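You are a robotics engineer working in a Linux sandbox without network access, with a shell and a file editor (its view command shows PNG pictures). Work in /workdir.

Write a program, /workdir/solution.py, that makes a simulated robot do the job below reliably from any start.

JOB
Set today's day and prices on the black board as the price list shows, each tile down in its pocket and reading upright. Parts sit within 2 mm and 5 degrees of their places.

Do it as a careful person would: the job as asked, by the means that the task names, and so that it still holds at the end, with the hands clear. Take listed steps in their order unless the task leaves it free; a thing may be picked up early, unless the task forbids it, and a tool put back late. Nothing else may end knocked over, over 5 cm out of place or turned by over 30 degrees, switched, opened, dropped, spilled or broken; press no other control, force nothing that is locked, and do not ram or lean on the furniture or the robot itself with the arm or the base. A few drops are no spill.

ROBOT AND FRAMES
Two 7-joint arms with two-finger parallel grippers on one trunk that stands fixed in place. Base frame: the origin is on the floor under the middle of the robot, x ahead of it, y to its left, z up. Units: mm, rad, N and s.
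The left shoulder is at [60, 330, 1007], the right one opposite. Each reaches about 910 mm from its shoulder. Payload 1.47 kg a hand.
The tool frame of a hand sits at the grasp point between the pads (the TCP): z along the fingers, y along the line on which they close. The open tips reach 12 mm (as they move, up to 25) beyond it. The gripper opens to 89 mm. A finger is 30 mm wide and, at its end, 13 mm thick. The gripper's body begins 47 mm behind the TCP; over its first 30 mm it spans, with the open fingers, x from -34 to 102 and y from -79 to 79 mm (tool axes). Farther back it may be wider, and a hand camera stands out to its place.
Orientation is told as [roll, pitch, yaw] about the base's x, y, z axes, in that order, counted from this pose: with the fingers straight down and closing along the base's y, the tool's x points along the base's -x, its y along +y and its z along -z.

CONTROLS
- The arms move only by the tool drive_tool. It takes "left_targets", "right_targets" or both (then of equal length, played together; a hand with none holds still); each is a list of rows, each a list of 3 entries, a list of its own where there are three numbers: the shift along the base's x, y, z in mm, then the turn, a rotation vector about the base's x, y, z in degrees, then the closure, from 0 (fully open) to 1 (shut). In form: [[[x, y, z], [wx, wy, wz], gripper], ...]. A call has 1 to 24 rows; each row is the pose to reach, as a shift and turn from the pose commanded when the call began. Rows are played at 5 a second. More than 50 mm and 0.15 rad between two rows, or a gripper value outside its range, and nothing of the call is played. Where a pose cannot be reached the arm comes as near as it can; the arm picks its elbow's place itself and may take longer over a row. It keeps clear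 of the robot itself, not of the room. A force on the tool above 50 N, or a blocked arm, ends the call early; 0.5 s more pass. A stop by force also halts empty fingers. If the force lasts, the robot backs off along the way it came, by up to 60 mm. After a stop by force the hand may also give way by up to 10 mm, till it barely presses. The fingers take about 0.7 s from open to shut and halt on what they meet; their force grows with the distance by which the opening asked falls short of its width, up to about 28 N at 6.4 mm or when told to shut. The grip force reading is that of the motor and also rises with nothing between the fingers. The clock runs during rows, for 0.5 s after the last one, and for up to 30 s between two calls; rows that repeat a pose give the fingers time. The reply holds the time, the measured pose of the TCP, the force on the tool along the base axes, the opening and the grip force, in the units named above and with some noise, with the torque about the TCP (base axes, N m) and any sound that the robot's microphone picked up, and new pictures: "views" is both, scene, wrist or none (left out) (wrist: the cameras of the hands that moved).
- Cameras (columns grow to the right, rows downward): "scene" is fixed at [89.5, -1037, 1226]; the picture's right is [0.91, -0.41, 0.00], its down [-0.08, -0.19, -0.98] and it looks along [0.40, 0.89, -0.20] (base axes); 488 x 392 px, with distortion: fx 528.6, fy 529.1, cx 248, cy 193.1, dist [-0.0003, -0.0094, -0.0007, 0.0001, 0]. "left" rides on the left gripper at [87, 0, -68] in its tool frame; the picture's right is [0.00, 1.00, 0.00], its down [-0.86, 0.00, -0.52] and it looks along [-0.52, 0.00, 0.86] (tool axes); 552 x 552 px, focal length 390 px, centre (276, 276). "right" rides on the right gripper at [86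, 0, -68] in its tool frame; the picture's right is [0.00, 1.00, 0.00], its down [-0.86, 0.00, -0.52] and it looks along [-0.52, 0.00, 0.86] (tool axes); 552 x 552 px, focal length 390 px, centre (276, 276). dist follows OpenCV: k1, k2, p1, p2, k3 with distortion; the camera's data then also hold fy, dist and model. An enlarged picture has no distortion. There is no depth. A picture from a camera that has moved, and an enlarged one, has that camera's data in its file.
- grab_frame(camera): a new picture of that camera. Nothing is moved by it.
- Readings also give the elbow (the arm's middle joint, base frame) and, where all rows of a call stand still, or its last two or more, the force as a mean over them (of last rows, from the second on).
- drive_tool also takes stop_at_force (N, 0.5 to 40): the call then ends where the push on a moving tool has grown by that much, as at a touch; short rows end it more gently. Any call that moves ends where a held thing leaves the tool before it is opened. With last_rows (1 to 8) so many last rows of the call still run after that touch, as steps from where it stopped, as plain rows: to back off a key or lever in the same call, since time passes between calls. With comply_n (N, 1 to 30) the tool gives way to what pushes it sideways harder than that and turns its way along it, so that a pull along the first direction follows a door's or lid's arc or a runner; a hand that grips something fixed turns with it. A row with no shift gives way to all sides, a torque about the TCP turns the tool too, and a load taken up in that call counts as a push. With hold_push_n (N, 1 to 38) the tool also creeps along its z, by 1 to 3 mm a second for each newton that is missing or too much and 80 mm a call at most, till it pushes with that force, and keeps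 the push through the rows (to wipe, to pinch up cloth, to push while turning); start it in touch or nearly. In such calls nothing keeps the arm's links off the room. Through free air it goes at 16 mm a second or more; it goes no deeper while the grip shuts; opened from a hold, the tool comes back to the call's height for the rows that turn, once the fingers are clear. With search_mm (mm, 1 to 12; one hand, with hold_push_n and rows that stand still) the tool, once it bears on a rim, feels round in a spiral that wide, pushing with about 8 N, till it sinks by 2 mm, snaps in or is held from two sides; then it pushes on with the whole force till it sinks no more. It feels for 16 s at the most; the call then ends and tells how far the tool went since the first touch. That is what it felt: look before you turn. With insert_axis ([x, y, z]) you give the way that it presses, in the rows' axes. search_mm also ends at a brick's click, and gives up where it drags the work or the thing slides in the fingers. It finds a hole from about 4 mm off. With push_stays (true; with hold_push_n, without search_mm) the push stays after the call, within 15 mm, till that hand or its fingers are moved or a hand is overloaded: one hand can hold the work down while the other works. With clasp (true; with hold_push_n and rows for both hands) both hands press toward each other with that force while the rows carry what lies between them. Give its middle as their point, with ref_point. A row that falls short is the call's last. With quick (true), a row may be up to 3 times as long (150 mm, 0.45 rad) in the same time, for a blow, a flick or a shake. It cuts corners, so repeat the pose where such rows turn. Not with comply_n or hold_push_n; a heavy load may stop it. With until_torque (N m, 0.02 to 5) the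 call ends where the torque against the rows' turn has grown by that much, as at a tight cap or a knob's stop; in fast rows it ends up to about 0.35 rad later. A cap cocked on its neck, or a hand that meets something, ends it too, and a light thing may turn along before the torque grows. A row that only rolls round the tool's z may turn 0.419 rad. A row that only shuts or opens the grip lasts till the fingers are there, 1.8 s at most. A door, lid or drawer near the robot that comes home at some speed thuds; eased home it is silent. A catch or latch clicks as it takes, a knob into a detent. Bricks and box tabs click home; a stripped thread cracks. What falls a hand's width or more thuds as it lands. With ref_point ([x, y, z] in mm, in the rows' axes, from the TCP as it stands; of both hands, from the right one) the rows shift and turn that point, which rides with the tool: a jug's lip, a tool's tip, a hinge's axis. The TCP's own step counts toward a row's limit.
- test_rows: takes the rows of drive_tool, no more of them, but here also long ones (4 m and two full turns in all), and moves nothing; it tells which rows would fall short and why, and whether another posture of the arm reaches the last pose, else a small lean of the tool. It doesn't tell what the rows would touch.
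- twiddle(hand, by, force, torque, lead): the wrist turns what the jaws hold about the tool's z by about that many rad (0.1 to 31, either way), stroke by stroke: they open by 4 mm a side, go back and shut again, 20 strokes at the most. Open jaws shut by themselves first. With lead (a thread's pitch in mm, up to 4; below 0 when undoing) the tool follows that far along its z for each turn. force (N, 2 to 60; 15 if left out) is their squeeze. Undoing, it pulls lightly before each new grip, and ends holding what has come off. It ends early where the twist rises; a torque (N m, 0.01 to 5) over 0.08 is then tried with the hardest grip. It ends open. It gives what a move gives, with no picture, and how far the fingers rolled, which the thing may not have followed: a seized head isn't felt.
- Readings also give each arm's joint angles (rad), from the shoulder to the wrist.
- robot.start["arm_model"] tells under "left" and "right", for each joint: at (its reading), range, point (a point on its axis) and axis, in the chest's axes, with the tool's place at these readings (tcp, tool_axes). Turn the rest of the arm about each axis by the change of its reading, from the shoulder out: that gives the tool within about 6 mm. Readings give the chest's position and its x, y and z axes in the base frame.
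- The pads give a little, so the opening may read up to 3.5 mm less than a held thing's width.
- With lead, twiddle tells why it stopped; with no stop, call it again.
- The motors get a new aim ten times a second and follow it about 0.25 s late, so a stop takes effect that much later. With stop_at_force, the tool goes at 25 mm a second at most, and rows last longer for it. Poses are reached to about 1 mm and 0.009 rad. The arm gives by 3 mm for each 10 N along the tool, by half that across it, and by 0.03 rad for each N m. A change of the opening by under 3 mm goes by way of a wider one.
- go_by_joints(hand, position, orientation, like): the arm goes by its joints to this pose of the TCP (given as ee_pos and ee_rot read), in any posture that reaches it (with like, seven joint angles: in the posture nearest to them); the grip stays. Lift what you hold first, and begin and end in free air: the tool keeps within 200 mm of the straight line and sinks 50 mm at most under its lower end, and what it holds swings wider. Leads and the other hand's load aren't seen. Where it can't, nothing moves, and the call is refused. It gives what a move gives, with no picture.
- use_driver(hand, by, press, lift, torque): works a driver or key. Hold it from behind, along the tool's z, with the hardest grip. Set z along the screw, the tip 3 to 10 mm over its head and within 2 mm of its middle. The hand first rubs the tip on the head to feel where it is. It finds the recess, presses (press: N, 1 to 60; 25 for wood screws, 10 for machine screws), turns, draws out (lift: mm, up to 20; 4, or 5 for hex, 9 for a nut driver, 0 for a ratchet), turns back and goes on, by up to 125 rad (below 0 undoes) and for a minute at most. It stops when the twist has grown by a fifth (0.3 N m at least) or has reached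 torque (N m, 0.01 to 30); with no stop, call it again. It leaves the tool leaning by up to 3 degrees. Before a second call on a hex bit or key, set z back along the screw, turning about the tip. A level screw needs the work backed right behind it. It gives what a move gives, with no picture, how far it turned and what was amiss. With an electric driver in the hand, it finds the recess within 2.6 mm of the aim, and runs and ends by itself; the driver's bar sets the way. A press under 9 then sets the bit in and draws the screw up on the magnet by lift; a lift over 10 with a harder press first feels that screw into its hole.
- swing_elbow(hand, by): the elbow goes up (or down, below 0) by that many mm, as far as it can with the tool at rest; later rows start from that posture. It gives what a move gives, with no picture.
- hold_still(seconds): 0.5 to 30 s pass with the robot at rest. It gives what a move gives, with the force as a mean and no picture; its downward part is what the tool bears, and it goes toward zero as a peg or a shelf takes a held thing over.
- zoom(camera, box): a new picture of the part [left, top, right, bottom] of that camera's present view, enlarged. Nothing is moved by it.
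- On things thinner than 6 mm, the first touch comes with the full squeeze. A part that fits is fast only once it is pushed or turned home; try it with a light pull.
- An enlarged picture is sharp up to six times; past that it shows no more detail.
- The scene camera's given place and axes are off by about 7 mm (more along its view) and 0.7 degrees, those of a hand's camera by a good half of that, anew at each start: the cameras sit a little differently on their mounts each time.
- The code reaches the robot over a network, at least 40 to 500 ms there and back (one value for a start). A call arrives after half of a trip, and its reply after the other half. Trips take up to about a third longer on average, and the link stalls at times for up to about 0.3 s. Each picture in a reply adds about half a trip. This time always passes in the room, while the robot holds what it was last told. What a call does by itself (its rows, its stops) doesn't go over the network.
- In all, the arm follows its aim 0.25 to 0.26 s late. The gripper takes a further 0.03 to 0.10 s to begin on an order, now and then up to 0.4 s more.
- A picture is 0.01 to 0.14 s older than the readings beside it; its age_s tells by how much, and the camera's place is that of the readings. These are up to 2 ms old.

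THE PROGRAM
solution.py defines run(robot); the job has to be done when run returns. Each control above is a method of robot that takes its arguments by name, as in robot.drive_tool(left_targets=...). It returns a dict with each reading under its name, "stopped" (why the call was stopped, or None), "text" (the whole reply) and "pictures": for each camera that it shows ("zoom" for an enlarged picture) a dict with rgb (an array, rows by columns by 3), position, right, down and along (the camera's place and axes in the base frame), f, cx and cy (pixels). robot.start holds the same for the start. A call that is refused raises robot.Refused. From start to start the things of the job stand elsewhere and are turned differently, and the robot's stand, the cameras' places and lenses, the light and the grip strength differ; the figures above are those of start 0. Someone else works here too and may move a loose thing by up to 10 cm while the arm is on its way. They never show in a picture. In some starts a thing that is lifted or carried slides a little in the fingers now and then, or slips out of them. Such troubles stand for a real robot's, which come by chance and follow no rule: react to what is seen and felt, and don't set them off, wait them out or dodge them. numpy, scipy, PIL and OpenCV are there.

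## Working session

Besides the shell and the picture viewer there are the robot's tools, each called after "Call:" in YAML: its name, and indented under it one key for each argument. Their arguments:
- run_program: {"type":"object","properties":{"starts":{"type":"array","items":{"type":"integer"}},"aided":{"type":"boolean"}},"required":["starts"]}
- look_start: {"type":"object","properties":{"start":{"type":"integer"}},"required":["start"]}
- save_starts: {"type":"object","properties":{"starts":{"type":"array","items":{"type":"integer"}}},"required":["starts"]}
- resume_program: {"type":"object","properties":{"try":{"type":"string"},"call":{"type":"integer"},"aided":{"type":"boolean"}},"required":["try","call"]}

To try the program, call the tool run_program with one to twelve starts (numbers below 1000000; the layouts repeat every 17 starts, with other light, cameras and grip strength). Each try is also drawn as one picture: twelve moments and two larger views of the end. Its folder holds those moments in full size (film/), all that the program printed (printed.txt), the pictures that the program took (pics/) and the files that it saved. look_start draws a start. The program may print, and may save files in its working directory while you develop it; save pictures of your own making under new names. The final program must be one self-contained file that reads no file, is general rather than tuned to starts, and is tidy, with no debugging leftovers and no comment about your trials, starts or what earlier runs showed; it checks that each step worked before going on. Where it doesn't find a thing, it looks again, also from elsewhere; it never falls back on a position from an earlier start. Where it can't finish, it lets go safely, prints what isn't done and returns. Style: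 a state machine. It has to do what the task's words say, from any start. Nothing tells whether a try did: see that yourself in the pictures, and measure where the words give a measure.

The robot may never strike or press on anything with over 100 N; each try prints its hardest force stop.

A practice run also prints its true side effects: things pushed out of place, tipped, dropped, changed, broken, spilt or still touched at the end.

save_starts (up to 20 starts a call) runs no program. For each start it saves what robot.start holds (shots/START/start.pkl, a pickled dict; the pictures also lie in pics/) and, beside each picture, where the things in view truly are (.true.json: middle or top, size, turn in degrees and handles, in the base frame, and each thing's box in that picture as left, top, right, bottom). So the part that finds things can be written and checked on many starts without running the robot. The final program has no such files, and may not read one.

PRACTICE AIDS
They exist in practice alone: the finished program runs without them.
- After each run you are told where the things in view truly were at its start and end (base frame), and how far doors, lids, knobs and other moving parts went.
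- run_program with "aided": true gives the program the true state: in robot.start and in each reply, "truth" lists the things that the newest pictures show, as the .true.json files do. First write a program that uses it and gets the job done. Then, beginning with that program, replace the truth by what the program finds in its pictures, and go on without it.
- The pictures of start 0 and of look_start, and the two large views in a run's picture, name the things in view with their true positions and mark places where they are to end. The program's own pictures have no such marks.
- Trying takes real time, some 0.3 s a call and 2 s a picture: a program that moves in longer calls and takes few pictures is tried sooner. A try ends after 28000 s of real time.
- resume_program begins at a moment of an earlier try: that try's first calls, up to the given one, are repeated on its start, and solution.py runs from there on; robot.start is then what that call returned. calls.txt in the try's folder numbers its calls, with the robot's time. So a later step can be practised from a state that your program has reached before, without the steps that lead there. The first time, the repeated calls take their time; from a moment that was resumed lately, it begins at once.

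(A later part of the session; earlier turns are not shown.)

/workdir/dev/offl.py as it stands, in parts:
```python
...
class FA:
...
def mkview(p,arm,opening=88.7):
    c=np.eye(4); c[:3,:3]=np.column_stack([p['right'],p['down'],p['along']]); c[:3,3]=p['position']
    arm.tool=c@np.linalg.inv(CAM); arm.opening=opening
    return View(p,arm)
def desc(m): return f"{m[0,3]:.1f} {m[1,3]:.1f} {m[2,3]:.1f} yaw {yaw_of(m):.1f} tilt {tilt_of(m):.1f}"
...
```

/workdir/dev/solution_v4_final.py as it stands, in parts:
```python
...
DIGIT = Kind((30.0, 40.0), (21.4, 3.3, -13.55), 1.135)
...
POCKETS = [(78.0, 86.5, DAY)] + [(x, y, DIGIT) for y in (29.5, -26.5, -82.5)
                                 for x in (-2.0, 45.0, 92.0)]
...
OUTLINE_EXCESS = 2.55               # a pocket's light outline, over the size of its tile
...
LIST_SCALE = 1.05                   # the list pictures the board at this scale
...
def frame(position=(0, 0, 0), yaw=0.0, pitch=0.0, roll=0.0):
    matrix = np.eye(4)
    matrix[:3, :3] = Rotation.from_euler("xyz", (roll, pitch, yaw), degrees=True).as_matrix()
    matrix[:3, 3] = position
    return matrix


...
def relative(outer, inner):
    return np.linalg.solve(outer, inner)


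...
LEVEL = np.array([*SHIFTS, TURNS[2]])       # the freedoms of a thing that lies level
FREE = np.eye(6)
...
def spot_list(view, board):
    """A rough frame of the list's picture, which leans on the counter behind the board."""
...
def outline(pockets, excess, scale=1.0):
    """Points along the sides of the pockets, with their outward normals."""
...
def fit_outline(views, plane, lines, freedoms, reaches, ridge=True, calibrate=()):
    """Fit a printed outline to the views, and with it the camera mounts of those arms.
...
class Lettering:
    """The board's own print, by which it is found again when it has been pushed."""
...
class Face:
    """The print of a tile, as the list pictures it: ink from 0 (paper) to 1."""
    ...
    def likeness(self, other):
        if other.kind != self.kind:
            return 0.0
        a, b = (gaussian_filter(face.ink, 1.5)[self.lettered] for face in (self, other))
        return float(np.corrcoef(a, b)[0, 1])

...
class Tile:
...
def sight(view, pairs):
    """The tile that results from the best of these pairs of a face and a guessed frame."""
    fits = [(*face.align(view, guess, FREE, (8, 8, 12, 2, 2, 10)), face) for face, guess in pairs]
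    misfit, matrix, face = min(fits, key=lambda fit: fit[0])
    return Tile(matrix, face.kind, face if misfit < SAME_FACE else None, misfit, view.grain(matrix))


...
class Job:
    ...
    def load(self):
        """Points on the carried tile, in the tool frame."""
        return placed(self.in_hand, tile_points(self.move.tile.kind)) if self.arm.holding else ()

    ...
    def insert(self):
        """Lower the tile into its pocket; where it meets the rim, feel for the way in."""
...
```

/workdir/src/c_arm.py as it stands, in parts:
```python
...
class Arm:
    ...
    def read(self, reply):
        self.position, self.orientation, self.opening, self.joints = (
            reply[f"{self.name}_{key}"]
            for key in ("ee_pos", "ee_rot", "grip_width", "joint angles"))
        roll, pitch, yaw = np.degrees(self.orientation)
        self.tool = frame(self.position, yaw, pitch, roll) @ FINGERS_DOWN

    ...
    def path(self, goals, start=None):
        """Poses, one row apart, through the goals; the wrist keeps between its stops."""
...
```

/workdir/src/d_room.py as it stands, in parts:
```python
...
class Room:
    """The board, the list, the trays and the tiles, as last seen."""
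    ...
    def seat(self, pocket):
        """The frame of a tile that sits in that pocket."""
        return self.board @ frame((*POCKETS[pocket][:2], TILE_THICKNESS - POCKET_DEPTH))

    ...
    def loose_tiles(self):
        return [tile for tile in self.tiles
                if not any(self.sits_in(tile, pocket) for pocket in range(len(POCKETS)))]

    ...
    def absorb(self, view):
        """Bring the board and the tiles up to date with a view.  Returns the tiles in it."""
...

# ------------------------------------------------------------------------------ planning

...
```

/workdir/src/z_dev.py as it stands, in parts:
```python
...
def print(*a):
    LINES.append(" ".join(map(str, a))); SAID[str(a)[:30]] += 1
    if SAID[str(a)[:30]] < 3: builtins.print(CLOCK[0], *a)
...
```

```bash
cd /workdir; cat src/b_vision.py
```

```text
# ------------------------------------------------------------------------------ pictures

def grid(size, scale):
    """x and y of the pixel centres of a flat picture of that size, at scale px/mm."""
    columns, rows = (int(round(side * scale)) for side in size)
    return np.meshgrid((np.arange(columns) - (columns - 1) / 2) / scale,
                       ((rows - 1) / 2 - np.arange(rows)) / scale)


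def rectangle(x, y, centre, size, soft):
    """Coverage of a rectangle whose edges are ramps of the width soft."""
    return (np.clip((size[0] / 2 - abs(x - centre[0])) / soft + 0.5, 0, 1)
            * np.clip((size[1] / 2 - abs(y - centre[1])) / soft + 0.5, 0, 1))


class View:
    """A hand camera's picture, with the parts that the robot's own hand hides."""

    def __init__(self, picture, arm):
        self.arm, self.tool = arm, arm.tool
        rgb = np.asarray(picture["rgb"], np.float32)
        self.green, self.white = np.ascontiguousarray(rgb[..., 1]), rgb.min(2)
        self.red = (rgb[..., 0] - rgb[..., 1]) / (rgb[..., 0] + rgb[..., 1] + 20)
        self.lens = np.array([[picture["f"], 0, picture["cx"] - 0.5],
                              [0, picture["f"], picture["cy"] - 0.5], [0, 0, 1]])
        axes = np.column_stack([picture[name] for name in ("right", "down", "along")])
        self.given = frame(picture["position"])
        self.given[:3, :3] = Rotation.from_matrix(axes).as_matrix()
        self.clear = np.ones(rgb.shape[:2], np.float32)
        for box in finger_boxes(arm.opening):
            self.hide(self.tool, box)

    @property
    def camera(self):
        return nudged(self.given, self.arm.mount)

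    def pixels(self, points):
        rays = local(self.camera, points) @ self.lens.T
        return rays[..., :2] / np.maximum(rays[..., 2:], 1.0)

    def on_plane(self, pixels, plane, mount=None):
        """Where the pixels' rays meet a plane, in that plane's x and y."""
        camera = relative(plane, self.camera if mount is None else nudged(self.given, mount))
        rays = np.column_stack([pixels, np.ones(len(pixels))]) @ np.linalg.inv(self.lens).T
        rays = rays @ camera[:3, :3].T
        return camera[:2, 3] - rays[:, :2] * camera[2, 3] / rays[:, 2:]

    def silhouette(self, matrix, box):
        """Mask of the pixels that a box covers."""
        corners = self.pixels(placed(matrix, list(itertools.product(*box))))
        mask = np.zeros(self.clear.shape, np.uint8)
        hull = cv2.convexHull(np.clip(corners, -2e4, 2e4).round().astype(np.int32))
        return cv2.fillConvexPoly(mask, hull, 1) > 0

    @property
    def edges(self):
        return np.clip(30 * gaussian_gradient_magnitude(np.log(self.green + 10), 0.8), 0, 1)

    def hide(self, matrix, box):
        self.clear[self.silhouette(matrix, box)] = 0

    def flat(self, layer, plane, size, scale):
        """The layer as it looks on a plane, seen square on."""
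        columns, rows = (int(round(side * scale)) for side in size)
        to_plane = np.array([[1, 0, -(columns - 1) / 2], [0, -1, (rows - 1) / 2],
                             [0, 0, scale]])
        warp = self.lens @ relative(self.camera, plane)[:3, [0, 1, 3]] @ to_plane
        return cv2.warpPerspective(layer, warp, (columns, rows),
                                   flags=cv2.INTER_LINEAR | cv2.WARP_INVERSE_MAP)

    def sample(self, layer, points):
        """The layer at the points, NaN where they are hidden or outside the picture."""
        at = self.pixels(points).reshape(len(points), -1, 2).astype(np.float32)
        values = cv2.remap(layer, at, None, cv2.INTER_CUBIC)
        values[cv2.remap(self.clear, at, None, cv2.INTER_LINEAR) < 0.99] = np.nan
        return values.reshape(points.shape[:-1])

    def count_visible(self, points):
        return int(np.isfinite(self.sample(self.green, points)).sum())

    def shows(self, matrix, kind):
        """Whether the print of such a tile would lie in clear view there, and near enough."""
        return bool(0 < self.grain(matrix) < 1.4 and
                    self.flat(self.clear, matrix, np.subtract(kind.size, 3), 0.5).min() > 0.99)

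    def separation(self, a, b):
        """How far apart two frames appear, in mm across the line of sight."""
        return np.linalg.norm(self.pixels(a[:3, 3]) - self.pixels(b[:3, 3])) * self.grain(a)

    def confuses(self, a, b):
        """Whether two frames look the same in this view."""
        return self.separation(a, b) < 2.5 and abs(wrapped(yaw_of(a) - yaw_of(b))) < 4

    def grain(self, matrix):
        """The size of a pixel, in mm, at the frame's origin."""
        return local(self.camera, matrix[:3, 3])[2] / self.lens[0, 0]


# -------------------------------------------------------------- the board and the price list

def best_match(view, layers, templates, planes, size, scale):
    """Score and frame of the best place for the templates on any of the planes."""
    x, y = grid(size, scale)
    best = (-1.0, None)
    layers = [cv2.GaussianBlur(layer * view.clear, (0, 0), 1.2) for layer in layers]
    for plane in planes:
        score = 0
        for layer, template in zip(layers, templates):
            flat = view.flat(layer, plane, size, scale)
            flat[::2, ::2] += 0.05       # keeps blank areas from matching by chance
            score += cv2.matchTemplate(flat, template.astype(np.float32), cv2.TM_CCOEFF_NORMED)
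        row, column = np.unravel_index(score.argmax(), score.shape)
        if score[row, column] / len(layers) > best[0]:
            height, width = templates[0].shape
            patch = np.s_[row:row + height, column:column + width]
            best = (score[row, column] / len(layers),
                    plane @ frame((x[patch].mean(), y[patch].mean(), 0)))
    return best


def band_template(x, y):
    return rectangle(x, y, (0, (BOARD_SIZE[1] - BAND_HEIGHT) / 2), (BOARD_SIZE[0], BAND_HEIGHT), 4)


def spot_board(view, height):
    """A rough frame of the board, from its red band and its pocket outlines."""
    x, y = grid(np.add(BOARD_SIZE, 10), 0.4)
    outlines = sum(rectangle(x, y, place, np.add(kind.size, 6), 4)
                   - rectangle(x, y, place, np.add(kind.size, -1), 4) for *place, kind in POCKETS)
    thin = cv2.morphologyEx(view.white, cv2.MORPH_TOPHAT, np.ones((5, 5)))
    layers = np.clip(thin / 40, 0, 1), np.clip(view.red * 3, 0, 1)
    middle = view.on_plane(view.lens[None, :2, 2], frame((0, 0, height)))[0]
    planes = [frame((*middle, height), yaw) for yaw in range(0, 360, 3)]
    return best_match(view, layers, (outlines, band_template(x, y)), planes, (900, 900), 0.4)[1]


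def spot_list(view, board):
    """A rough frame of the list's picture, which leans on the counter behind the board."""
    x, y = (axis / LIST_SCALE for axis in grid(np.multiply(BOARD_SIZE, LIST_SCALE), 0.4))
    cells = sum(rectangle(x, y, place, kind.size, 4) for *place, kind in POCKETS)
    layers = view.green / 255, np.clip(view.red * 3, 0, 1)
    foot = board[:3, 3] - (0, 0, BOARD_THICKNESS)
    planes = [frame(foot + (behind, 0, 0), yaw, roll=LIST_SLOPE) @ frame((0, LIST_BELOW, 0))
              for behind in range(100, 340, 12) for yaw in range(-114, -65, 6)]
    return best_match(view, layers, (cells, band_template(x, y)), planes, (900, 330), 0.4)[1]


def spot_tray(view, counter):
    """Score and frame of the best match for a tray's rim in the view."""
    x, y = grid(np.add(TRAY_SIZE, 24), 0.5)
    rim = (rectangle(x, y, (0, 0), np.add(TRAY_SIZE, 2), 2)
           - rectangle(x, y, (0, 0), np.subtract(TRAY_SIZE, 12), 2))
    level = frame((0, 0, counter + TRAY_RIM))
    middle = view.on_plane(view.lens[None, :2, 2], level)[0]
    planes = [level @ frame((*middle, 0), yaw) for yaw in range(0, 180, 2)]
    return best_match(view, [view.edges], [rim], planes, (560, 560), 0.5)


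def outline(pockets, excess, scale=1.0):
    """Points along the sides of the pockets, with their outward normals."""
    points, normals = [], []
    for *place, kind in pockets:
        size = np.add(kind.size, excess)
        for normal in np.array([(1, 0), (-1, 0), (0, 1), (0, -1)]):
            for share in np.linspace(-0.38, 0.38, 5):
                points.append(place + size * (normal / 2 + share * normal[::-1]))
                normals.append(normal)
    return np.array(points) * scale, np.array(normals, float)


def trace(view, plane, points, normals, reach, ridge):
    """Search across an outline for a light line (ridge) or for an edge, best light-to-dark.

    Returns the indices of the points where one was found, and its pixels there."""
    step, blur = 0.1, max(0.6, 0.9 * view.grain(plane))
    rim = int(2.5 * blur / step)
    across = np.arange(-round(reach / step) - rim, round(reach / step) + rim + 1) * step
    strips = (points[:, None, None] + across[:, None, None] * normals[:, None, None]
              + np.linspace(-2, 2, 5)[:, None] * normals[:, None, None, ::-1])
    profile = view.sample(view.white if ridge else view.green, placed(plane, strips)).mean(2)
    order = 2 if ridge else 1
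    response = -gaussian_filter1d(profile, blur / step, 1, order, truncate=2.5 + ridge)
    response = np.nan_to_num(response[:, rim:-rim]) * (blur / step) ** order
    if not ridge:
        response = np.maximum(response, -0.6 * response)
    peak = response.argmax(1)
    found = np.flatnonzero((response.max(1) > 5) & (peak > 0) & (peak < response.shape[1] - 1))
    on_line = points + across[rim + peak, None] * normals
    return found, view.pixels(placed(plane, on_line[found]))


def fit_outline(views, plane, lines, freedoms, reaches, ridge=True, calibrate=()):
    """Fit a printed outline to the views, and with it the camera mounts of those arms.

    Returns the frame, the share of the visible outline that fits, and its point count."""
    points, normals = lines
    doubt = np.array([4, 4, 4, 0.5, 0.5, 0.5])      # of a camera's mount as it is given
    count = len(freedoms)
    for reach in reaches:
        traced = [(view, *trace(view, plane, points, normals, reach, ridge)) for view in views]
        if sum(len(found) for _, found, _ in traced) < 6:
            return plane, 0.0, 0

        def misfit(values):
            mounts = dict(zip(calibrate, values[count:].reshape(-1, 6)))
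            moved = nudged(plane, values[:count] @ freedoms)
            gaps = [((view.on_plane(pixels, moved, mounts.get(view.arm)) - points[found])
                     * normals[found]).sum(1) for view, found, pixels in traced]
            return np.concatenate([*gaps, 0.02 * values[:count],
                                   *(0.2 * mount / doubt for mount in mounts.values())])

        first = np.concatenate([np.zeros(count), *(arm.mount for arm in calibrate)])
        fit = least_squares(misfit, first, loss="soft_l1", f_scale=0.05 + 0.08 * reach, max_nfev=40)
        plane = nudged(plane, fit.x[:count] @ freedoms)
        for arm, mount in zip(calibrate, fit.x[count:].reshape(-1, 6)):
            arm.mount = mount
    good = int((abs(fit.fun[:-len(first)]) < 0.6).sum())
    visible = sum(view.count_visible(placed(plane, points)) for view in views)
    return plane, good / max(visible, 1), good


class Lettering:
    """The board's own print, by which it is found again when it has been pushed."""

    SCALE = 2.0     # px/mm

    def __init__(self, views, board):
        flats = [np.ma.masked_array(*self.flatten(view, board, BOARD_SIZE)) for view in views]
        x, y = grid(BOARD_SIZE, self.SCALE)
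        repeating = (x > -25) & ((y < 62) | (x > 42))       # the pockets all look alike
        self.points, self.looks = self.marks(np.ma.median(flats, 0).filled(0), repeating)

    def flatten(self, view, board, size):
        """The board's plane seen square on, and which part of that is hidden."""
        flat, clear = (view.flat(layer, board, size, self.SCALE)
                       for layer in (view.green, view.clear))
        return flat, clear < 0.99

    def marks(self, flat, hidden):
        """The places of a flat picture's distinctive marks, and their descriptors."""
        keys, looks = cv2.SIFT_create().detectAndCompute(flat.astype(np.uint8), np.uint8(~hidden))
        pixels = np.reshape([key.pt for key in keys], (-1, 2)) + 0.5
        return (pixels - np.divide(flat.shape[::-1], 2)) * (1, -1) / self.SCALE, looks

    def locate(self, view, board):
        """How far the view shows the print from its place, and the board's frame by it.

        Returns None if too little of the print is in sight."""
        points, looks = self.marks(*self.flatten(view, board, np.add(BOARD_SIZE, 260)))
        matches = cv2.BFMatcher().knnMatch(looks, self.looks, k=2) if len(points) else []
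        pairs = np.unique([[*self.points[best.trainIdx], *points[best.queryIdx]]
                           for best, second in matches if best.distance < 0.8 * second.distance],
                          axis=0)
        if len(pairs) < 16:
            return None
        warp, agree = cv2.estimateAffinePartial2D(pairs[:, :2].copy(), pairs[:, 2:].copy(),
                                                  ransacReprojThreshold=1.0)
        if agree.sum() < 16 or abs(np.hypot(*warp[0, :2]) - 1) > 0.025:
            return None
        was, now = np.split(pairs[agree.ravel() > 0], 2, axis=1)
        turn = yaw_of(warp)
        return (np.linalg.norm(now - was, axis=1).mean(),
                board @ frame((*now.mean(0), 0), turn) @ frame((*-was.mean(0), 0)))


# ---------------------------------------------------------------------------------- tiles

FACE_SCALE = 2.5        # px/mm of the face templates
FACE_MARGIN = 4.4       # the rounded rim of a tile, both sides together, is left out
SAME_FACE = 0.08        # unexplained share up to which a tile is taken to show a listed face
STILL_THERE = 0.3       # ... up to which a known tile is taken to be where it was
ANY_TILE = 0.6          # ... up to which a thing with a red bar is taken for a tile


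def ink_at(view, matrix, size, zoom=1.0):
    """The dark strokes on a face, with shadow and glare evened out."""
    flat = view.flat(view.green, matrix, size * zoom, FACE_SCALE / zoom)
    paper = cv2.morphologyEx(np.pad(flat, 20, "edge"), cv2.MORPH_CLOSE,
                             np.ones((21, 21), np.uint8))[20:-20, 20:-20]
    ink = (paper - flat) / (paper + 0.1 * paper.max() + 1)
    contrast = cv2.blur(cv2.dilate(ink, np.ones((25, 25), np.uint8)), (13, 13))
    return ink / (np.maximum(contrast, 0.3 * contrast.max()) + 1e-3)


class Face:
    """The print of a tile, as the list pictures it: ink from 0 (paper) to 1."""

    def __init__(self, view, cell, kind):
        self.kind = kind
        self.size = np.subtract(kind.size, FACE_MARGIN)
        self.x, self.y = grid(self.size, FACE_SCALE)
        length, thickness, bar_y = kind.bar
        self.lettered = self.y > bar_y + thickness / 2 + 1.5
        self.bar = rectangle(self.x, self.y, (0, bar_y), (length, thickness), 0.9)
        ink = ink_at(view, cell, self.size, kind.listed)
        paper, dark = np.percentile(ink, (40, 95))
        self.ink = np.clip((ink - paper) / max(dark - paper, 0.01), 0, 1) * self.lettered + self.bar

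    def likeness(self, other):
        if other.kind != self.kind:
            return 0.0
        a, b = (gaussian_filter(face.ink, 1.5)[self.lettered] for face in (self, other))
        return float(np.corrcoef(a, b)[0, 1])

    @lru_cache(maxsize=None)
    def blurred(self, blur):
        """An orthonormal basis for the print in any focus near that one, and its gradient."""
        ink, down, right, *curved = (
            gaussian_filter(self.ink, blur * FACE_SCALE, order, mode="nearest").ravel()
            for order in ((0, 0), (1, 0), (0, 1), (0, 2), (2, 0), (1, 1)))
        basis = np.linalg.qr(np.column_stack([np.ones_like(ink), ink, *curved]))[0]
        gradient = np.column_stack([right, -down]) * FACE_SCALE
        return basis, gradient / np.linalg.norm(ink - ink.mean())

    def as_seen(self, view, matrix, blur):
        """The same, with the blur of the view's own pixels added."""
        return self.blurred(round(float(np.hypot(blur, 0.5 * view.grain(matrix))), 1))

    def misfit(self, view, matrix, blur):
        """What the print leaves unexplained there; its squares sum to 1 if it explains nothing."""
        ink = cv2.GaussianBlur(ink_at(view, matrix, self.size), (0, 0), blur * FACE_SCALE,
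                               borderType=cv2.BORDER_REPLICATE).ravel()
        ink = ink - ink.mean()
        if ink @ self.ink.ravel() <= 0:
            return np.full(len(ink), len(ink) ** -0.5)
        basis, _ = self.as_seen(view, matrix, blur)
        return (ink - basis @ (basis.T @ ink)) / np.linalg.norm(ink)

    def align(self, view, matrix, freedoms, doubts, blurs=(1.6, 0.6)):
        """Fit the face's frame to a view.  Returns the unexplained share and the frame."""
        points = np.column_stack([self.x.ravel(), self.y.ravel(), np.zeros(self.x.size)])
        rays = points - local(matrix, view.camera[:3, 3])
        moves = freedoms[:, None, :3] + np.cross(np.radians(freedoms[:, None, 3:]), points)
        drifts = moves[..., :2] - moves[..., 2:] * rays[:, :2] / rays[:, 2:]
        values = np.zeros(len(freedoms))
        for blur in blurs:
            basis, gradient = self.as_seen(view, matrix, blur)
            slopes = (drifts * gradient).sum(2).T
            slopes -= basis @ (basis.T @ slopes)
            for _ in range(15):
                gaps = self.misfit(view, nudged(matrix, values @ freedoms), blur)
                prior = np.diag((gaps @ gaps + 1e-3) / 100 / np.square(doubts))
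                change = -np.linalg.solve(slopes.T @ slopes + prior,
                                          slopes.T @ gaps + prior @ values)
                values += change
                if abs(change).max() < 0.05:
                    break
        return float(gaps @ gaps), nudged(matrix, values @ freedoms)


@dataclass(eq=False)
class Tile:
    frame: np.ndarray
    kind: Kind
    face: Face              # the listed face that it shows, None if it shows none of them
    misfit: float = 1.0
    grain: float = np.inf   # pixel size of the view that it was measured in
    missed: int = 0         # views in a row that should have shown it and did not
    failed: set = field(default_factory=set)    # grips that did not work where it lies

    @property
    def tumbled(self):
        """Whether it lies face down, or on a side with its print toward its frame's x."""
        return self.kind.bar is None

    @property
    def bar(self):
        return self.frame @ frame((0, self.kind.bar[2], 0))

    @property
    def points(self):
        return placed(self.frame, tile_points(self.kind))

    def overlaps(self, other):
        """Whether the two would have to share some space."""
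        low, high = np.transpose(tile_box(self.kind))
        points = local(self.frame, [*other.points, other.points.mean(0)])
        return bool(((points > low + 3) & (points < high - 3)).all(1).any())

    def allows(self, grip):
        """Whether neither that grip nor one with the fingers in the same places has failed."""
        return not {grip[:4], grip.footing} & self.failed

    def update(self, sighting):
        if flat_distance(self.frame, sighting.frame) > 8:
            self.failed = set()
        self.frame, self.kind, self.face = sighting.frame, sighting.kind, sighting.face
        self.misfit, self.grain = sighting.misfit, sighting.grain


def underlines(view, plane):
    """Middle, direction and length of each short red bar, taken to lie in that plane."""
    thin = cv2.morphologyEx(cv2.GaussianBlur(view.red, (0, 0), 0.7), cv2.MORPH_TOPHAT,
                            np.ones((25, 25)))
    red = (np.minimum(thin, view.red) > 0.13) & (view.clear > 0)
    count, labels, stats, _ = cv2.connectedComponentsWithStats(red.astype(np.uint8))
    for label in range(1, count):
        if not 12 < stats[label, cv2.CC_STAT_AREA] < 6000:
            continue
        rows, columns = np.nonzero(labels == label)
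        points = view.on_plane(np.column_stack([columns, rows]), plane)
        spread, axes = np.linalg.eigh(np.cov(points.T))
        thickness, length = np.sqrt(12 * abs(spread))
        if 14 < length < 60 and thickness < 0.33 * length:
            yield points.mean(0), np.degrees(np.arctan2(axes[1, 1], axes[0, 1])), length


def sight(view, pairs):
    """The tile that results from the best of these pairs of a face and a guessed frame."""
    fits = [(*face.align(view, guess, FREE, (8, 8, 12, 2, 2, 10)), face) for face, guess in pairs]
    misfit, matrix, face = min(fits, key=lambda fit: fit[0])
    return Tile(matrix, face.kind, face if misfit < SAME_FACE else None, misfit, view.grain(matrix))


def spot_tiles(view, faces, height, expected):
    """The face-up tiles in a view: the expected ones where they lie, others by their bars."""
    tiles = []
    for tile in expected:
        if tile.face:
            new = sight(view, [(tile.face, tile.frame)])
            if new.face or (new.misfit < STILL_THERE and view.confuses(new.frame, tile.frame)):
                tiles.append(new if new.face else tile)
    level = frame((0, 0, height))
    for middle, direction, length in underlines(view, level):
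        bar = level @ frame((*middle, 0), direction)
        if any(view.separation(tile.bar, bar) < 7 for tile in tiles):
            continue
        kind = min((DIGIT, DAY), key=lambda kind: abs(np.log(length / kind.bar[0])))
        guesses = [bar @ frame(yaw=turn) @ frame((0, -kind.bar[2], 0)) for turn in (0, 180)]
        guesses = [guess for guess in guesses if view.shows(guess, kind)]
        pairs = [(face, guess) for face in faces if face.kind == kind for guess in guesses]
        if not pairs:
            continue
        pairs.sort(key=lambda pair: np.square(pair[0].misfit(view, pair[1], 1.6)).sum())
        tile = sight(view, pairs[:3])
        if tile.face is None:
            face = pairs[0][0]
            inks = [ink_at(view, guess, face.size)[face.lettered].sum() for guess in guesses]
            tile.frame = guesses[np.argmax(inks)]
        is_tile = tile.face or (len(guesses) == 2 and tile.misfit < ANY_TILE)
        if is_tile and abs(tile.frame[2, 3] - height) < 45:
            tiles.append(tile)
    return tiles


def blank_tops(views, kind, ground):
    """Score and frame of the best match for such a tile's light, blank top at each height."""
    area, scale = (320, 320), 0.5
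    x, y = grid(area, scale)
    around = grid(np.add(kind.size, 12), scale)
    border, core = (rectangle(*around, (0, 0), np.add(kind.size, excess), 2).astype(np.float32)
                    for excess in (4, -9))
    border -= rectangle(*around, (0, 0), np.subtract(kind.size, 4), 2)
    layers = [cv2.GaussianBlur(np.dstack([view.clear, view.green, view.edges]), (0, 0), 1.2)
              for view in views]

    def match(plane):
        flats = np.array([view.flat(layer, plane, area, scale)
                          for view, layer in zip(views, layers)])
        clear, green, edges = flats[..., 0] > 0.9, flats[..., 1], flats[..., 2]
        darkest = np.where(clear, green, 255).min(0) * (clear.sum(0) > 1)
        edges = (edges * clear).sum(0) / np.maximum(clear.sum(0), 2)
        score = (cv2.filter2D(edges, -1, (border - border.mean()) / border.sum())
                 * cv2.erode(darkest, np.uint8(core > 0.5)))
        best = np.unravel_index(score.argmax(), score.shape)
        return score[best], plane @ frame((x[best], y[best], 0))

    return [max((match(ground @ frame((0, 0, kind.thickness + height), yaw))
                 for yaw in range(0, 180, 10)), key=lambda found: found[0])
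            for height in range(0, 29, 4)]


def is_blank(view, top, kind):
    """Whether the view shows no print on that top."""
    green = view.sample(view.green, placed(top, np.dstack(grid(np.subtract(kind.size, 7), 0.5))))
    green = green[np.isfinite(green)]
    return len(green) < 20 or np.percentile(green, 5) > 0.6 * np.percentile(green, 95)


def print_shown(views, top, kind):
    """How clearly the views show a red bar on a tile's side toward x; below 0 if it is blank."""
    side = top @ frame((kind.size[0] / 2, 0, -kind.thickness / 2), pitch=90)
    points = placed(side, np.dstack(grid((kind.thickness - 5, kind.size[1] - 5), 1.0)))
    evidence = 0.0
    for view in views:
        eye, red = local(side, view.camera[:3, 3]), view.sample(view.red, points)
        facing = eye[2] / np.linalg.norm(eye)
        if facing > 0.12 and np.isfinite(red).all():
            evidence += facing * (np.percentile(red, 97) - np.median(red) - 0.08)
    return evidence


def spot_tumbled(views, kinds, ground):
    """What may be tiles of these kinds on that ground, print not up; the likeliest first."""
    guesses = [(*found, lying) for kind in kinds for lying in kind.tumbled
               for found in blank_tops(views, lying, ground)]
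    found = []
    for _, guess, kind in sorted(guesses, key=lambda guess: -guess[0])[:8]:
        lines = outline([(0, 0, kind)], -0.6)
        fits = [fit_outline(views, guess @ frame(pitch=pitch, roll=roll), lines, FREE,
                            (4, 2.5, 1.5), ridge=False)
                for pitch, roll in ((0, 0), (20, 0), (-20, 0), (0, 20), (0, -20))]
        top, share, count = max(fits, key=lambda fit: fit[2])
        if share > 0.72 and count > 30 and all(is_blank(view, top, kind) for view in views):
            if tilt_of(top) < 5.5:
                top = frame(top[:3, 3], yaw_of(top))
            ways = top, top @ frame(yaw=180)
            if kind.thickness == TILE_THICKNESS:        # either side may come up: take the near one
                top = min(ways, key=lambda way: way[0, 0])
            else:
                top = max(ways, key=lambda way: print_shown(views, way, kind))
            found.append((share, Tile(top, kind, None)))
    return [tile for _, tile in sorted(found, key=lambda pair: -pair[0])]
```

```bash
cd /workdir; cat src/a_model.py | sed -n 26,260p; cat dev/offl.py; cat dev/base.py; cat dev/final_off2.py
```

```text
# ------------------------------------------------------------------ shapes of the things

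TILE_THICKNESS = 18.0


class Kind(NamedTuple):
    """A sort of tile, as it lies."""
    size: tuple             # width and height of its top
    bar: tuple = None       # length, thickness and y of the red underline; None on a blank top
    listed: float = 1.0     # how much larger the list prints its lettering
    thickness: float = TILE_THICKNESS

    @property
    def tumbled(self):
        """The same tile face down, on its long side and on its end."""
        short, long = sorted(self.size)
        return (Kind((short, long)), Kind((TILE_THICKNESS, long), thickness=short),
                Kind((TILE_THICKNESS, short), thickness=long))


DIGIT = Kind((30.0, 40.0), (21.4, 3.3, -13.55), 1.135)
DAY = Kind((56.0, 34.0), (42.2, 2.5, -11.33), 1.11)

BOARD_SIZE = (280.0, 235.0)
BOARD_THICKNESS = 19.0
BAND_HEIGHT = 58.0                  # the red band along the board's top
POCKETS = [(78.0, 86.5, DAY)] + [(x, y, DIGIT) for y in (29.5, -26.5, -82.5)
                                 for x in (-2.0, 45.0, 92.0)]
POCKET_NAMES = ["the day"] + [f"digit {digit} of price {price}"
                              for price in "123" for digit in "123"]
POCKET_DEPTH = 7.0
OUTLINE_EXCESS = 2.55               # a pocket's light outline, over the size of its tile
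BLANK_SPOTS = [(x, y) for x in (-100.0, -70.0) for y in (-80.0, -35.0, 10.0)]

LIST_SCALE = 1.05                   # the list pictures the board at this scale
LIST_SLOPE = 60.0
LIST_WIDTH = 420.0
LIST_BELOW, LIST_ABOVE = 142.0, 166.0       # panel below and above the picture's middle
LIST_BOX = ((-LIST_WIDTH / 2, LIST_WIDTH / 2), (22 - LIST_BELOW, LIST_ABOVE), (-1, 0))

TRAY_SIZE = (250.0, 260.0)
TRAY_RIM, TRAY_FLOOR, RIM_WIDTH = 12.0, 4.0, 7.0
COUNTER_HEIGHTS = (840, 810, 870, 780, 900)     # the levels on which the board is sought

FULL_OPENING = 88.7


def tip_depth(opening):
    """How far the finger tips reach beyond the TCP; they swing back as they open."""
    return float(np.interp(opening, (0, 30, 36, 46, 62, 75, 89),
                           (24.3, 24.8, 24.5, 23.6, 20.8, 17.3, 12.1)))


def finger_boxes(opening):
    """Pads, pad carriers and links as (x, y, z) ranges in the tool frame."""
    half, tip = opening / 2, tip_depth(opening)
    boxes = [((-15, 15), (half, half + 13), (tip - 42, tip)),
             ((-12, 12), (half - 4, half + 34), (tip - 72, tip - 42))]
    return boxes + [(x, (-y[1], -y[0]), z) for x, y, z in boxes]


BODY_BOXES = [((-32, 32), (-52, 52), (-150, -47)),      # housing
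              ((-9, 9), (-88, 88), (-95, -50)),         # outer links
              ((-57, -30), (-18, 18), (-130, -83)),     # plug
              ((30, 112), (-16, 16), (-130, -66)),      # camera and bracket
              ((-48, 48), (-48, 48), (-250, -150))]     # wrist


def box_points(box, step):
    """Points on the surface of a box."""
    axes = [np.linspace(a, b, int(np.ceil((b - a) / step)) + 1) for a, b in box]
    points = np.stack(np.meshgrid(*axes), -1).reshape(-1, 3)
    return points[np.isclose(points[..., None], np.array(box)).any((1, 2))]


@lru_cache(maxsize=None)
def hand_points(opening):
    """Points on the fingers and points on the rest of the hand, in the tool frame."""
    return (np.vstack([box_points(box, 6) for box in finger_boxes(opening)]),
            np.vstack([box_points(box, 14) for box in BODY_BOXES]))


@lru_cache(maxsize=None)
def pad_points(opening):
    """Points on the inner faces of the pads, in the tool frame."""
    tip = tip_depth(opening)
    return np.array(list(itertools.product(np.linspace(-15, 15, 6), (-opening / 2, opening / 2),
                                           np.linspace(tip - 42, tip, 8))))


def tile_box(kind):
    width, height = kind.size
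    return (-width / 2, width / 2), (-height / 2, height / 2), (-kind.thickness, 0)


@lru_cache(maxsize=None)
def tile_points(kind):
    return box_points(tile_box(kind), 9)


# ------------------------------------------------------------------------------ geometry

def frame(position=(0, 0, 0), yaw=0.0, pitch=0.0, roll=0.0):
    matrix = np.eye(4)
    matrix[:3, :3] = Rotation.from_euler("xyz", (roll, pitch, yaw), degrees=True).as_matrix()
    matrix[:3, 3] = position
    return matrix


def nudged(matrix, twist):
    """The frame shifted and turned in its own axes by (x, y, z, rotation vector)."""
    step = np.eye(4)
    step[:3, :3] = cv2.Rodrigues(np.radians(np.asarray(twist[3:], float)))[0]
    step[:3, 3] = twist[:3]
    return matrix @ step


def placed(matrix, points):
    """Points given in a frame (with or without z), in the base frame."""
    points = np.asarray(points, float)
    return points @ matrix[:3, :points.shape[-1]].T + matrix[:3, 3]


def local(matrix, points):
    return (np.asarray(points, float) - matrix[:3, 3]) @ matrix[:3, :3]


def relative(outer, inner):
    return np.linalg.solve(outer, inner)


def yaw_of(matrix):
    return float(np.degrees(np.arctan2(matrix[1, 0], matrix[0, 0])))


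def tilt_of(matrix):
    return float(np.degrees(np.arccos(np.clip(matrix[2, 2], -1, 1))))


def wrapped(angle):
    return (angle + 180) % 360 - 180


def flat_distance(a, b):
    return float(np.hypot(*(a[:2, 3] - b[:2, 3])))


def within(outer, size, inner):
    """Whether a frame's origin lies over a rectangle of that size round another's."""
    return bool((abs(local(outer, inner[:3, 3])[:2]) < np.divide(size, 2)).all())


FINGERS_DOWN = np.diag([-1.0, 1.0, -1.0, 1.0])
SHIFTS, TURNS = np.eye(6)[:3], np.eye(6)[3:]
LEVEL = np.array([*SHIFTS, TURNS[2]])       # the freedoms of a thing that lies level
FREE = np.eye(6)


class Pose(NamedTuple):
    """A tool pose whose closing line is level.  A positive lean lifts the camera."""
    x: float
    y: float
    z: float
    heading: float
    lean: float = 0.0

    @classmethod
    def of(cls, tool):
        heading = np.degrees(np.arctan2(-tool[0, 1], tool[1, 1]))
        return cls(*tool[:3, 3], heading, np.degrees(np.arctan2(tool[2, 0], -tool[2, 2])))

    @property
    def tool(self):
        return frame(self[:3], self.heading, self.lean) @ FINGERS_DOWN

    def raised(self, by):
        return self._replace(z=self.z + by)


import sys,json,glob,pickle,time
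import numpy as np, cv2
exec(open('/workdir/src/a_model.py').read()); exec(open('/workdir/src/b_vision.py').read())
from vis import load,save
class FA:
    def __init__(s): s.mount=np.zeros(6); s.opening=88.7; s.tool=np.eye(4)
CAM=np.eye(4); CAM[:3,:3]=np.column_stack([[0,1,0],[-.855,0,-.5186],[-.5186,0,.855]]); CAM[:3,3]=[87,0,-68]
def mkview(p,arm,opening=88.7):
    c=np.eye(4); c[:3,:3]=np.column_stack([p['right'],p['down'],p['along']]); c[:3,3]=p['position']
    arm.tool=c@np.linalg.inv(CAM); arm.opening=opening
    return View(p,arm)
def desc(m): return f"{m[0,3]:.1f} {m[1,3]:.1f} {m[2,3]:.1f} yaw {yaw_of(m):.1f} tilt {tilt_of(m):.1f}"
np.set_printoptions(suppress=True,linewidth=200,precision=2)
import numpy as np, pickle, cv2
from scipy.spatial.transform import Rotation as Rot
R0=np.diag([-1.,1,-1])
def rpy2R(r): return Rot.from_euler('xyz',r).as_matrix()@R0
def R2rpy(R): return Rot.from_matrix(R@R0).as_euler('xyz')
def Rz(a): return Rot.from_euler('z',a,degrees=True).as_matrix()
def Ry(a): return Rot.from_euler('y',a,degrees=True).as_matrix()
def Rx(a): return Rot.from_euler('x',a,degrees=True).as_matrix()
class Ex:
    def __init__(s,robot):
        s.r=robot; s.last=robot.start; s.log=[]
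        s.cmd={h:(np.array(robot.start[h+'_ee_pos'],float),rpy2R(robot.start[h+'_ee_rot'])) for h in('left','right')}
        s.g={'left':0,'right':0}
    def keep(s,tag,rep):
        s.log.append((tag,rep)); pickle.dump(s.log,open('log.pkl','wb'))
    def move(s,h,p,R,g=None,views='none',tag='',hold=1,**kw):
        p0,Ra=s.cmd[h]; p=np.array(p,float)
        if g is None: g=s.g[h]
        s.g[h]=g
        rv=Rot.from_matrix(R@Ra.T).as_rotvec()
        n=max(1,int(np.ceil(max(np.linalg.norm(p-p0)/40,np.linalg.norm(rv)/0.14))))
        rows=[[list((p-p0)*k/n),list(np.degrees(rv)*k/n),g] for k in range(1,n+1)]
        rows+=[rows[-1]]*hold
        assert len(rows)<=24
        rep=s.r.drive_tool(**{h+'_targets':rows},views=views,**kw)
        s.cmd[h]=(p,R); s.last=rep
        print(tag,h,'->',p.round(1),'got',rep[h+'_ee_pos'],rep[h+'_ee_rot'],'want',R2rpy(R).round(3),'w',rep[h+'_grip_width'],'f',rep[h+'_ft_force'],rep['stopped'],'t',rep['time'])
        s.keep(tag,rep)
        return rep
    def zoom(s,c,box,tag=''):
        rep=s.r.zoom(camera=c,box=box); s.keep(tag,rep); return rep
    def grab(s,c,tag=''):
        rep=s.r.grab_frame(camera=c); s.keep(tag,rep); return rep
import glob,pickle,numpy as np
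from scipy.optimize import least_squares
P=np.array([(78,87)]+[(x,y) for y in (30,-26,-82) for x in (-2,45,92)],float)
res=[];worst=[]
for d in sorted(glob.glob('/workdir/runs/01[3-8]_*/log.pkl')):
    log=pickle.load(open(d,'rb'))
    for n,kw,r in log[::-1][:25]:
        T=r.get('truth',[]); b=[t for t in T if 'board' in t['name']]
        ts=[t for t in T if 'tile' in t['name'] and abs(t['centre'][2]-861)<1]
        if b and len(ts)==10: break
    b=b[0]; C=np.array([t['centre'][:2] for t in ts])
    def off(v):
        a=np.radians(b['yaw']+v[2]); R=np.array([[np.cos(a),np.sin(a)],[-np.sin(a),np.cos(a)]])
        q=(C-b['centre'][:2]-v[:2])@R.T; k=np.linalg.norm(q[:,None]-P,axis=2).argmin(1); return (q-P[k]).ravel()
    f=least_squares(off,np.zeros(3),bounds=(-.5,.5)); o=f.fun.reshape(-1,2); res.append(o); worst.append(np.hypot(*o.T).max())
A=np.vstack(res); print('mean',A.mean(0).round(2),'sd',A.std(0).round(2),'(rounding alone 0.29) worst',np.round(max(worst),2), len(A))
```

```bash
cd /workdir; sed -n 1519,1560p solution.py; cat dev/vis.py; cat dev/recog.py | head -60; cat runs/030_start650040/pics/191_left.json; cat runs/030_start650040/pics/194_left.json
```

```text
    def find_board(self):
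        lines = outline(POCKETS, OUTLINE_EXCESS)
        for view in self.board_views():
            for counter in COUNTER_HEIGHTS:
                rough = spot_board(view, counter + BOARD_THICKNESS)
                board, share, count = fit_outline([view], rough, lines, LEVEL, (8, 5, 2.5))
                if share > 0.75 and count > 110:
                    self.room.board = board
                    return State.READ_LIST
        print("The board was not found.")
        return State.FINISH

    def read_list(self):
        room = self.room
        lines = outline(POCKETS, 0.8, LIST_SCALE)
        point = room.board[:3, 3] + (190, -60, 75)
        for aside, lean in ((0, -45), (0, -52), (70, -38), (-70, -45), (170, -45), (-170, -38)):
            self.use(self.nearest_arm(point))
            turn = np.clip(-self.arm.bearing(*(point[:2] - (250, 0))) % 360, 30, 330)
            for view in self.look_at(point + (0, aside, 0), turn, 350, (lean,)):
                sheet, share, count = fit_outline([view], spot_list(view, room.board), lines, FREE,
                                                  (8, 5, 2.5), ridge=False)
                if share < 0.75 or count < 130:
                    continue
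                point = placed(sheet, lines[0].mean(0))
                corners = view.pixels(placed(sheet, lines[0]))
                low, high = corners.min(0), corners.max(0)
                half = (high - low).max() / 2 + 14
                middle = np.clip((low + high) / 2, half, view.clear.shape[0] - half)
                close = self.arm.look([*(middle - half), *(middle + half)])
                sheet, share, _ = fit_outline([close], sheet, lines, FREE, (2.5, 1.5), ridge=False)
                cells = [(sheet @ frame((LIST_SCALE * x, LIST_SCALE * y, 0)), kind)
                         for x, y, kind in POCKETS]
                if share > 0.85 and all(close.shows(*cell) for cell in cells):
                    room.sheet, room.wanted, self.list_view = sheet, [], close
                    for face in (Face(close, *cell) for cell in cells):
                        room.wanted.append(next((known for known in room.wanted
                                                 if known.likeness(face) > 0.96), face))
                    return State.CALIBRATE
        print("The price list could not be read.")
        return State.FINISH

import numpy as np, cv2, json, pickle
def load(run,name):
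    d=json.load(open(f'{run}/pics/{name}.json')); d={k:(np.array(v) if isinstance(v,list) else v) for k,v in d.items()}
    d['rgb']=cv2.imread(f'{run}/pics/{name}.png')[:,:,::-1].copy(); return d
def proj(p,P):
    d=np.asarray(P,float)-p['position']; z=d@p['along']
    return np.stack([p['cx']+p['f']*(d@p['right'])/z,p['cy']+p['f']*(d@p['down'])/z],-1)
def rect(p,org,ex,ey,w,h,res,off=-0.5):
    u=(np.arange(int(w*res))+.5)/res-w/2; v=h/2-(np.arange(int(h*res))+.5)/res
    P=np.array(org,float)+u[None,:,None]*np.array(ex)+v[:,None,None]*np.array(ey)
    q=(proj(p,P)+off).astype(np.float32)
    return cv2.remap(p['rgb'],q[...,0],q[...,1],cv2.INTER_CUBIC)
def ax(yaw):
    a=np.radians(yaw); return np.array([np.cos(a),np.sin(a),0]),np.array([-np.sin(a),np.cos(a),0])
def save(n,im): cv2.imwrite(n,im[:,:,::-1] if im.ndim==3 else im)
"""misfits of right and wrong faces on true tiles in logged pictures"""
import sys; sys.path.insert(0,'/workdir/dev')
from lg import *
import lg
if sys.argv[1]=='old':
    src=open('/workdir/dev/src_v1/b_vision.py').read(); exec(src[src.index('def ink_at'):src.index('class Face')],lg.__dict__)
NAMES=['tuesday','one','four','five','two','three','seven']
rows=[]
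for d in allruns('009','01'):
    s=S(d); faces=list(dict.fromkeys(s.wanted)); assert len(faces)==7
    like=max(a.likeness(b) for a in faces for b in faces if a is not b)
    for i,st in s.states.items():
        what=[x for x in st['stack'] if x in('release','approach','survey','verify','inspect','look_around')]
        if not what: continue
        if what[0] in('release','approach') and i%5: continue
        v=s.view(i); v.hide(st['sheet'],LIST_BOX); dz=st['board'][2,3]-859
        for t in s.truth(i):
            if 'tile' not in t['name'] or t['tilt']>3: continue
            nm=t['name'].replace('number ','').split()[0]
            kind=DAY if 'day' in nm else DIGIT
            M=frame(np.add(t['centre'],(0,0,9+dz)),t['yaw'])
            if not v.shows(M,kind): continue
            F=M@frame((0,2*kind.bar[2],0),180)
            right=sight(v,[(faces[NAMES.index(nm)],M)]) if nm in NAMES else None
            pairs=[(f,g) for f in faces if f.kind==kind for g in (M,F) if not(nm in NAMES and f is faces[NAMES.index(nm)] and g is M)]
            pairs.sort(key=lambda pair: np.square(pair[0].misfit(v, pair[1], 1.6)).sum())
            wrong=sight(v,pairs[:3])
            e=relative(M,right.frame) if right else np.eye(4)
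            rows.append((s.name,i,what[0],nm,v.grain(M),right.misfit if right else np.nan,wrong.misfit,*e[:3,3],yaw_of(e),tilt_of(e)))
    print(s.name,round(like,2),end='; ',flush=True)
pickle.dump(rows,open(f'/tmp/recog_{sys.argv[1]}.pkl','wb'))
{"position": [774.7, 21.6, 1019.8], "right": [-0.0893, -0.9959, 0.0058], "down": [-0.9262, 0.0852, 0.3672], "along": [-0.3663, 0.0275, -0.9301], "f": 389.8, "cx": 276.0, "cy": 276.0, "age_s": 0.103}{"position": [799.7, 21.4, 1031.0], "right": [-0.0903, -0.9959, 0.0044], "down": [-0.9553, 0.0879, 0.282], "along": [-0.2812, 0.0212, -0.9594], "f": 389.8, "cx": 276.0, "cy": 276.0, "age_s": 0.088}
```

```bash
cd /workdir/dev; cat > re1.py <<'EOF'
import sys; sys.path.insert(0,'/workdir/dev')
from offl import *
exec(open('/workdir/src/c_arm.py').read()) if False else None
Arm=object
src=open('/workdir/src/d_room.py').read(); exec(src[:src.index('# ------------------------------------------------------------------------------ planning')])
def dbg(*a): print(a[1])
R='/workdir/runs/030_start650040'
L,Rt=FA(),FA()
def V(n,op=88.7): return mkview(load(R,n),L if 'left' in n else Rt,op)
room=Room()
board=frame((671,31,858.5),-95)
views=[V(n) for n in '011_right 014_right 017_right 020_right 022_right 028_left 030_left 033_left 035_left 038_left'.split()]
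lines=outline(POCKETS,OUTLINE_EXCESS)
board,share,_=fit_outline(views,board,lines,LEVEL,(14,8,4,2,1.5),calibrate=[L,Rt]); print(desc(board),share,L.mount,Rt.mount)
room.board=board; room.lettering=Lettering(views,board)
m=Rt.mount; Rt.mount=np.zeros(6)
v=V('007_right'); ll=outline(POCKETS,0.8,LIST_SCALE)
sheet,share,count=fit_outline([v],spot_list(v,board),ll,FREE,(8,5,2.5),ridge=False); print(share,count)
close=mkview(load(R,'008_zoom'),Rt); close.clear[:]=1
sheet,share,_=fit_outline([close],sheet,ll,FREE,(2.5,1.5),ridge=False); print(share)
cells=[(sheet@frame((LIST_SCALE*x,LIST_SCALE*y,0)),k) for x,y,k in POCKETS]
room.sheet=sheet
for face in (Face(close,*c) for c in cells):
    room.wanted.append(next((k for k in room.wanted if k.likeness(face)>0.96),face))
Rt.mount=m
room.tiles=[Tile(room.seat(p),DIGIT,room.wanted[p],0.01,0.4) for p in (2,3,5,6,7,8,9)]+[Tile(room.seat(1),DIGIT,room.wanted[1])]
for n,op in (('191_left',33.),('194_left',33.6),('202_left',88.7),('205_left',88.7),('208_left',88.7)):
    v=V(n,op); print(n)
    s=sight(v,[(room.wanted[1],room.seat(1))]); print('   sight',desc(relative(room.seat(1),s.frame)),s.misfit,s.grain)
    shown=room.absorb(v)
    for t in room.tiles: print('  ',room.wanted.index(t.face) if t.face else None,desc(relative(room.board,t.frame)),'%.3f %.2f'%(t.misfit,t.grain),t in shown, t in room.loose_tiles())
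EOF
python3 re1.py
```

```text
670.7 30.4 859.1 yaw -95.1 tilt 0.0 0.9369598373157092 [-4.92 -1.87 -4.66  0.04 -0.15  0.08] [ 4.76  0.85  2.96 -0.    0.08  0.35]
1.0 200
1.0
191_left
   sight 0.9 -1.2 -3.7 yaw -0.3 tilt 2.6 0.00794965656717369 0.4495780257736886
   2 45.0 29.5 11.0 yaw 0.0 tilt 0.0 0.010 0.40 False False
   3 92.6 29.7 11.0 yaw -0.2 tilt 0.0 0.007 0.44 True False
   5 45.0 -26.5 11.0 yaw 0.0 tilt 0.0 0.010 0.40 False False
   6 92.0 -26.5 11.0 yaw 0.0 tilt 0.0 0.010 0.40 True False
   4 -2.0 -82.5 11.0 yaw 0.0 tilt 0.0 0.010 0.40 True False
   3 45.0 -82.5 11.0 yaw 0.0 tilt 0.0 0.010 0.40 False False
   2 92.0 -82.5 11.0 yaw 0.0 tilt 0.0 0.010 0.40 False False
   1 -1.2 30.2 11.0 yaw -0.3 tilt 0.0 0.008 0.45 True False
   None -3.0 67.2 18.0 yaw 0.1 tilt 0.0 0.578 0.35 True True
194_left
   sight 0.6 -0.9 -2.6 yaw -0.4 tilt 0.6 0.012170463981875707 0.48701683843588833
   2 45.0 29.5 11.0 yaw 0.0 tilt 0.0 0.010 0.40 False False
   3 92.2 29.8 11.0 yaw -0.1 tilt 0.0 0.010 0.48 True False
   5 45.0 -26.5 11.0 yaw 0.0 tilt 0.0 0.010 0.40 False False
   6 92.0 -26.5 11.0 yaw 0.0 tilt 0.0 0.010 0.40 False False
   4 -2.0 -82.5 11.0 yaw 0.0 tilt 0.0 0.010 0.40 False False
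   3 45.0 -82.5 11.0 yaw 0.0 tilt 0.0 0.010 0.40 False False
   2 92.0 -82.5 11.0 yaw 0.0 tilt 0.0 0.010 0.40 False False
   1 -1.5 30.2 11.0 yaw -0.4 tilt 0.0 0.012 0.49 True False
   None -1.7 68.5 18.0 yaw 1.0 tilt 0.0 0.544 0.41 True True
202_left
   sight 1.4 0.7 -0.4 yaw -0.1 tilt 2.7 0.013995827343682248 0.615580170894837
   2 45.0 29.5 11.0 yaw 0.0 tilt 0.0 0.010 0.40 True False
   3 92.2 29.8 11.0 yaw -0.1 tilt 0.0 0.010 0.48 True False
   5 45.0 -26.5 11.0 yaw 0.0 tilt 0.0 0.010 0.40 True False
   6 92.0 -26.5 11.0 yaw 0.0 tilt 0.0 0.010 0.40 True False
   4 -2.0 -82.5 11.0 yaw 0.0 tilt 0.0 0.010 0.40 False False
   3 45.0 -82.5 11.0 yaw 0.0 tilt 0.0 0.010 0.40 True False
   2 92.0 -82.5 11.0 yaw 0.0 tilt 0.0 0.010 0.40 True False
   1 -1.5 30.2 11.0 yaw -0.4 tilt 0.0 0.012 0.49 True False
   None -1.7 68.5 18.0 yaw 1.0 tilt 0.0 0.544 0.41 False True
205_left
   sight 0.8 0.1 -4.5 yaw -0.9 tilt 4.5 0.012703920136060717 0.6618219059172971
   2 45.0 29.5 11.0 yaw 0.0 tilt 0.0 0.010 0.40 True False
   3 92.2 29.8 11.0 yaw -0.1 tilt 0.0 0.010 0.48 False False
   5 45.0 -26.5 11.0 yaw 0.0 tilt 0.0 0.010 0.40 True False
   6 92.0 -26.5 11.0 yaw 0.0 tilt 0.0 0.010 0.40 False False
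   4 -2.0 -82.5 11.0 yaw 0.0 tilt 0.0 0.010 0.40 True False
   3 45.0 -82.5 11.0 yaw 0.0 tilt 0.0 0.010 0.40 True False
   2 92.0 -82.5 11.0 yaw 0.0 tilt 0.0 0.010 0.40 True False
   1 -1.5 30.2 11.0 yaw -0.4 tilt 0.0 0.012 0.49 True False
   None -1.7 68.5 18.0 yaw 1.0 tilt 0.0 0.544 0.41 False True
   None 6.0 87.7 18.0 yaw 88.1 tilt 0.0 0.578 0.80 True True
208_left
   sight 1.0 0.1 -4.4 yaw -0.4 tilt 4.2 0.014534081625737487 0.6597891657949051
   2 45.0 29.5 11.0 yaw 0.0 tilt 0.0 0.010 0.40 True False
   3 92.2 29.8 11.0 yaw -0.1 tilt 0.0 0.010 0.48 True False
   5 45.0 -26.5 11.0 yaw 0.0 tilt 0.0 0.010 0.40 True False
   6 92.0 -26.5 11.0 yaw 0.0 tilt 0.0 0.010 0.40 True False
   4 -2.0 -82.5 11.0 yaw 0.0 tilt 0.0 0.010 0.40 False False
   3 45.0 -82.5 11.0 yaw 0.0 tilt 0.0 0.010 0.40 False False
   2 92.0 -82.5 11.0 yaw 0.0 tilt 0.0 0.010 0.40 False False
   1 -1.5 30.2 11.0 yaw -0.4 tilt 0.0 0.012 0.49 True False
   None 6.0 87.7 18.0 yaw 88.1 tilt 0.0 0.578 0.80 False True
```

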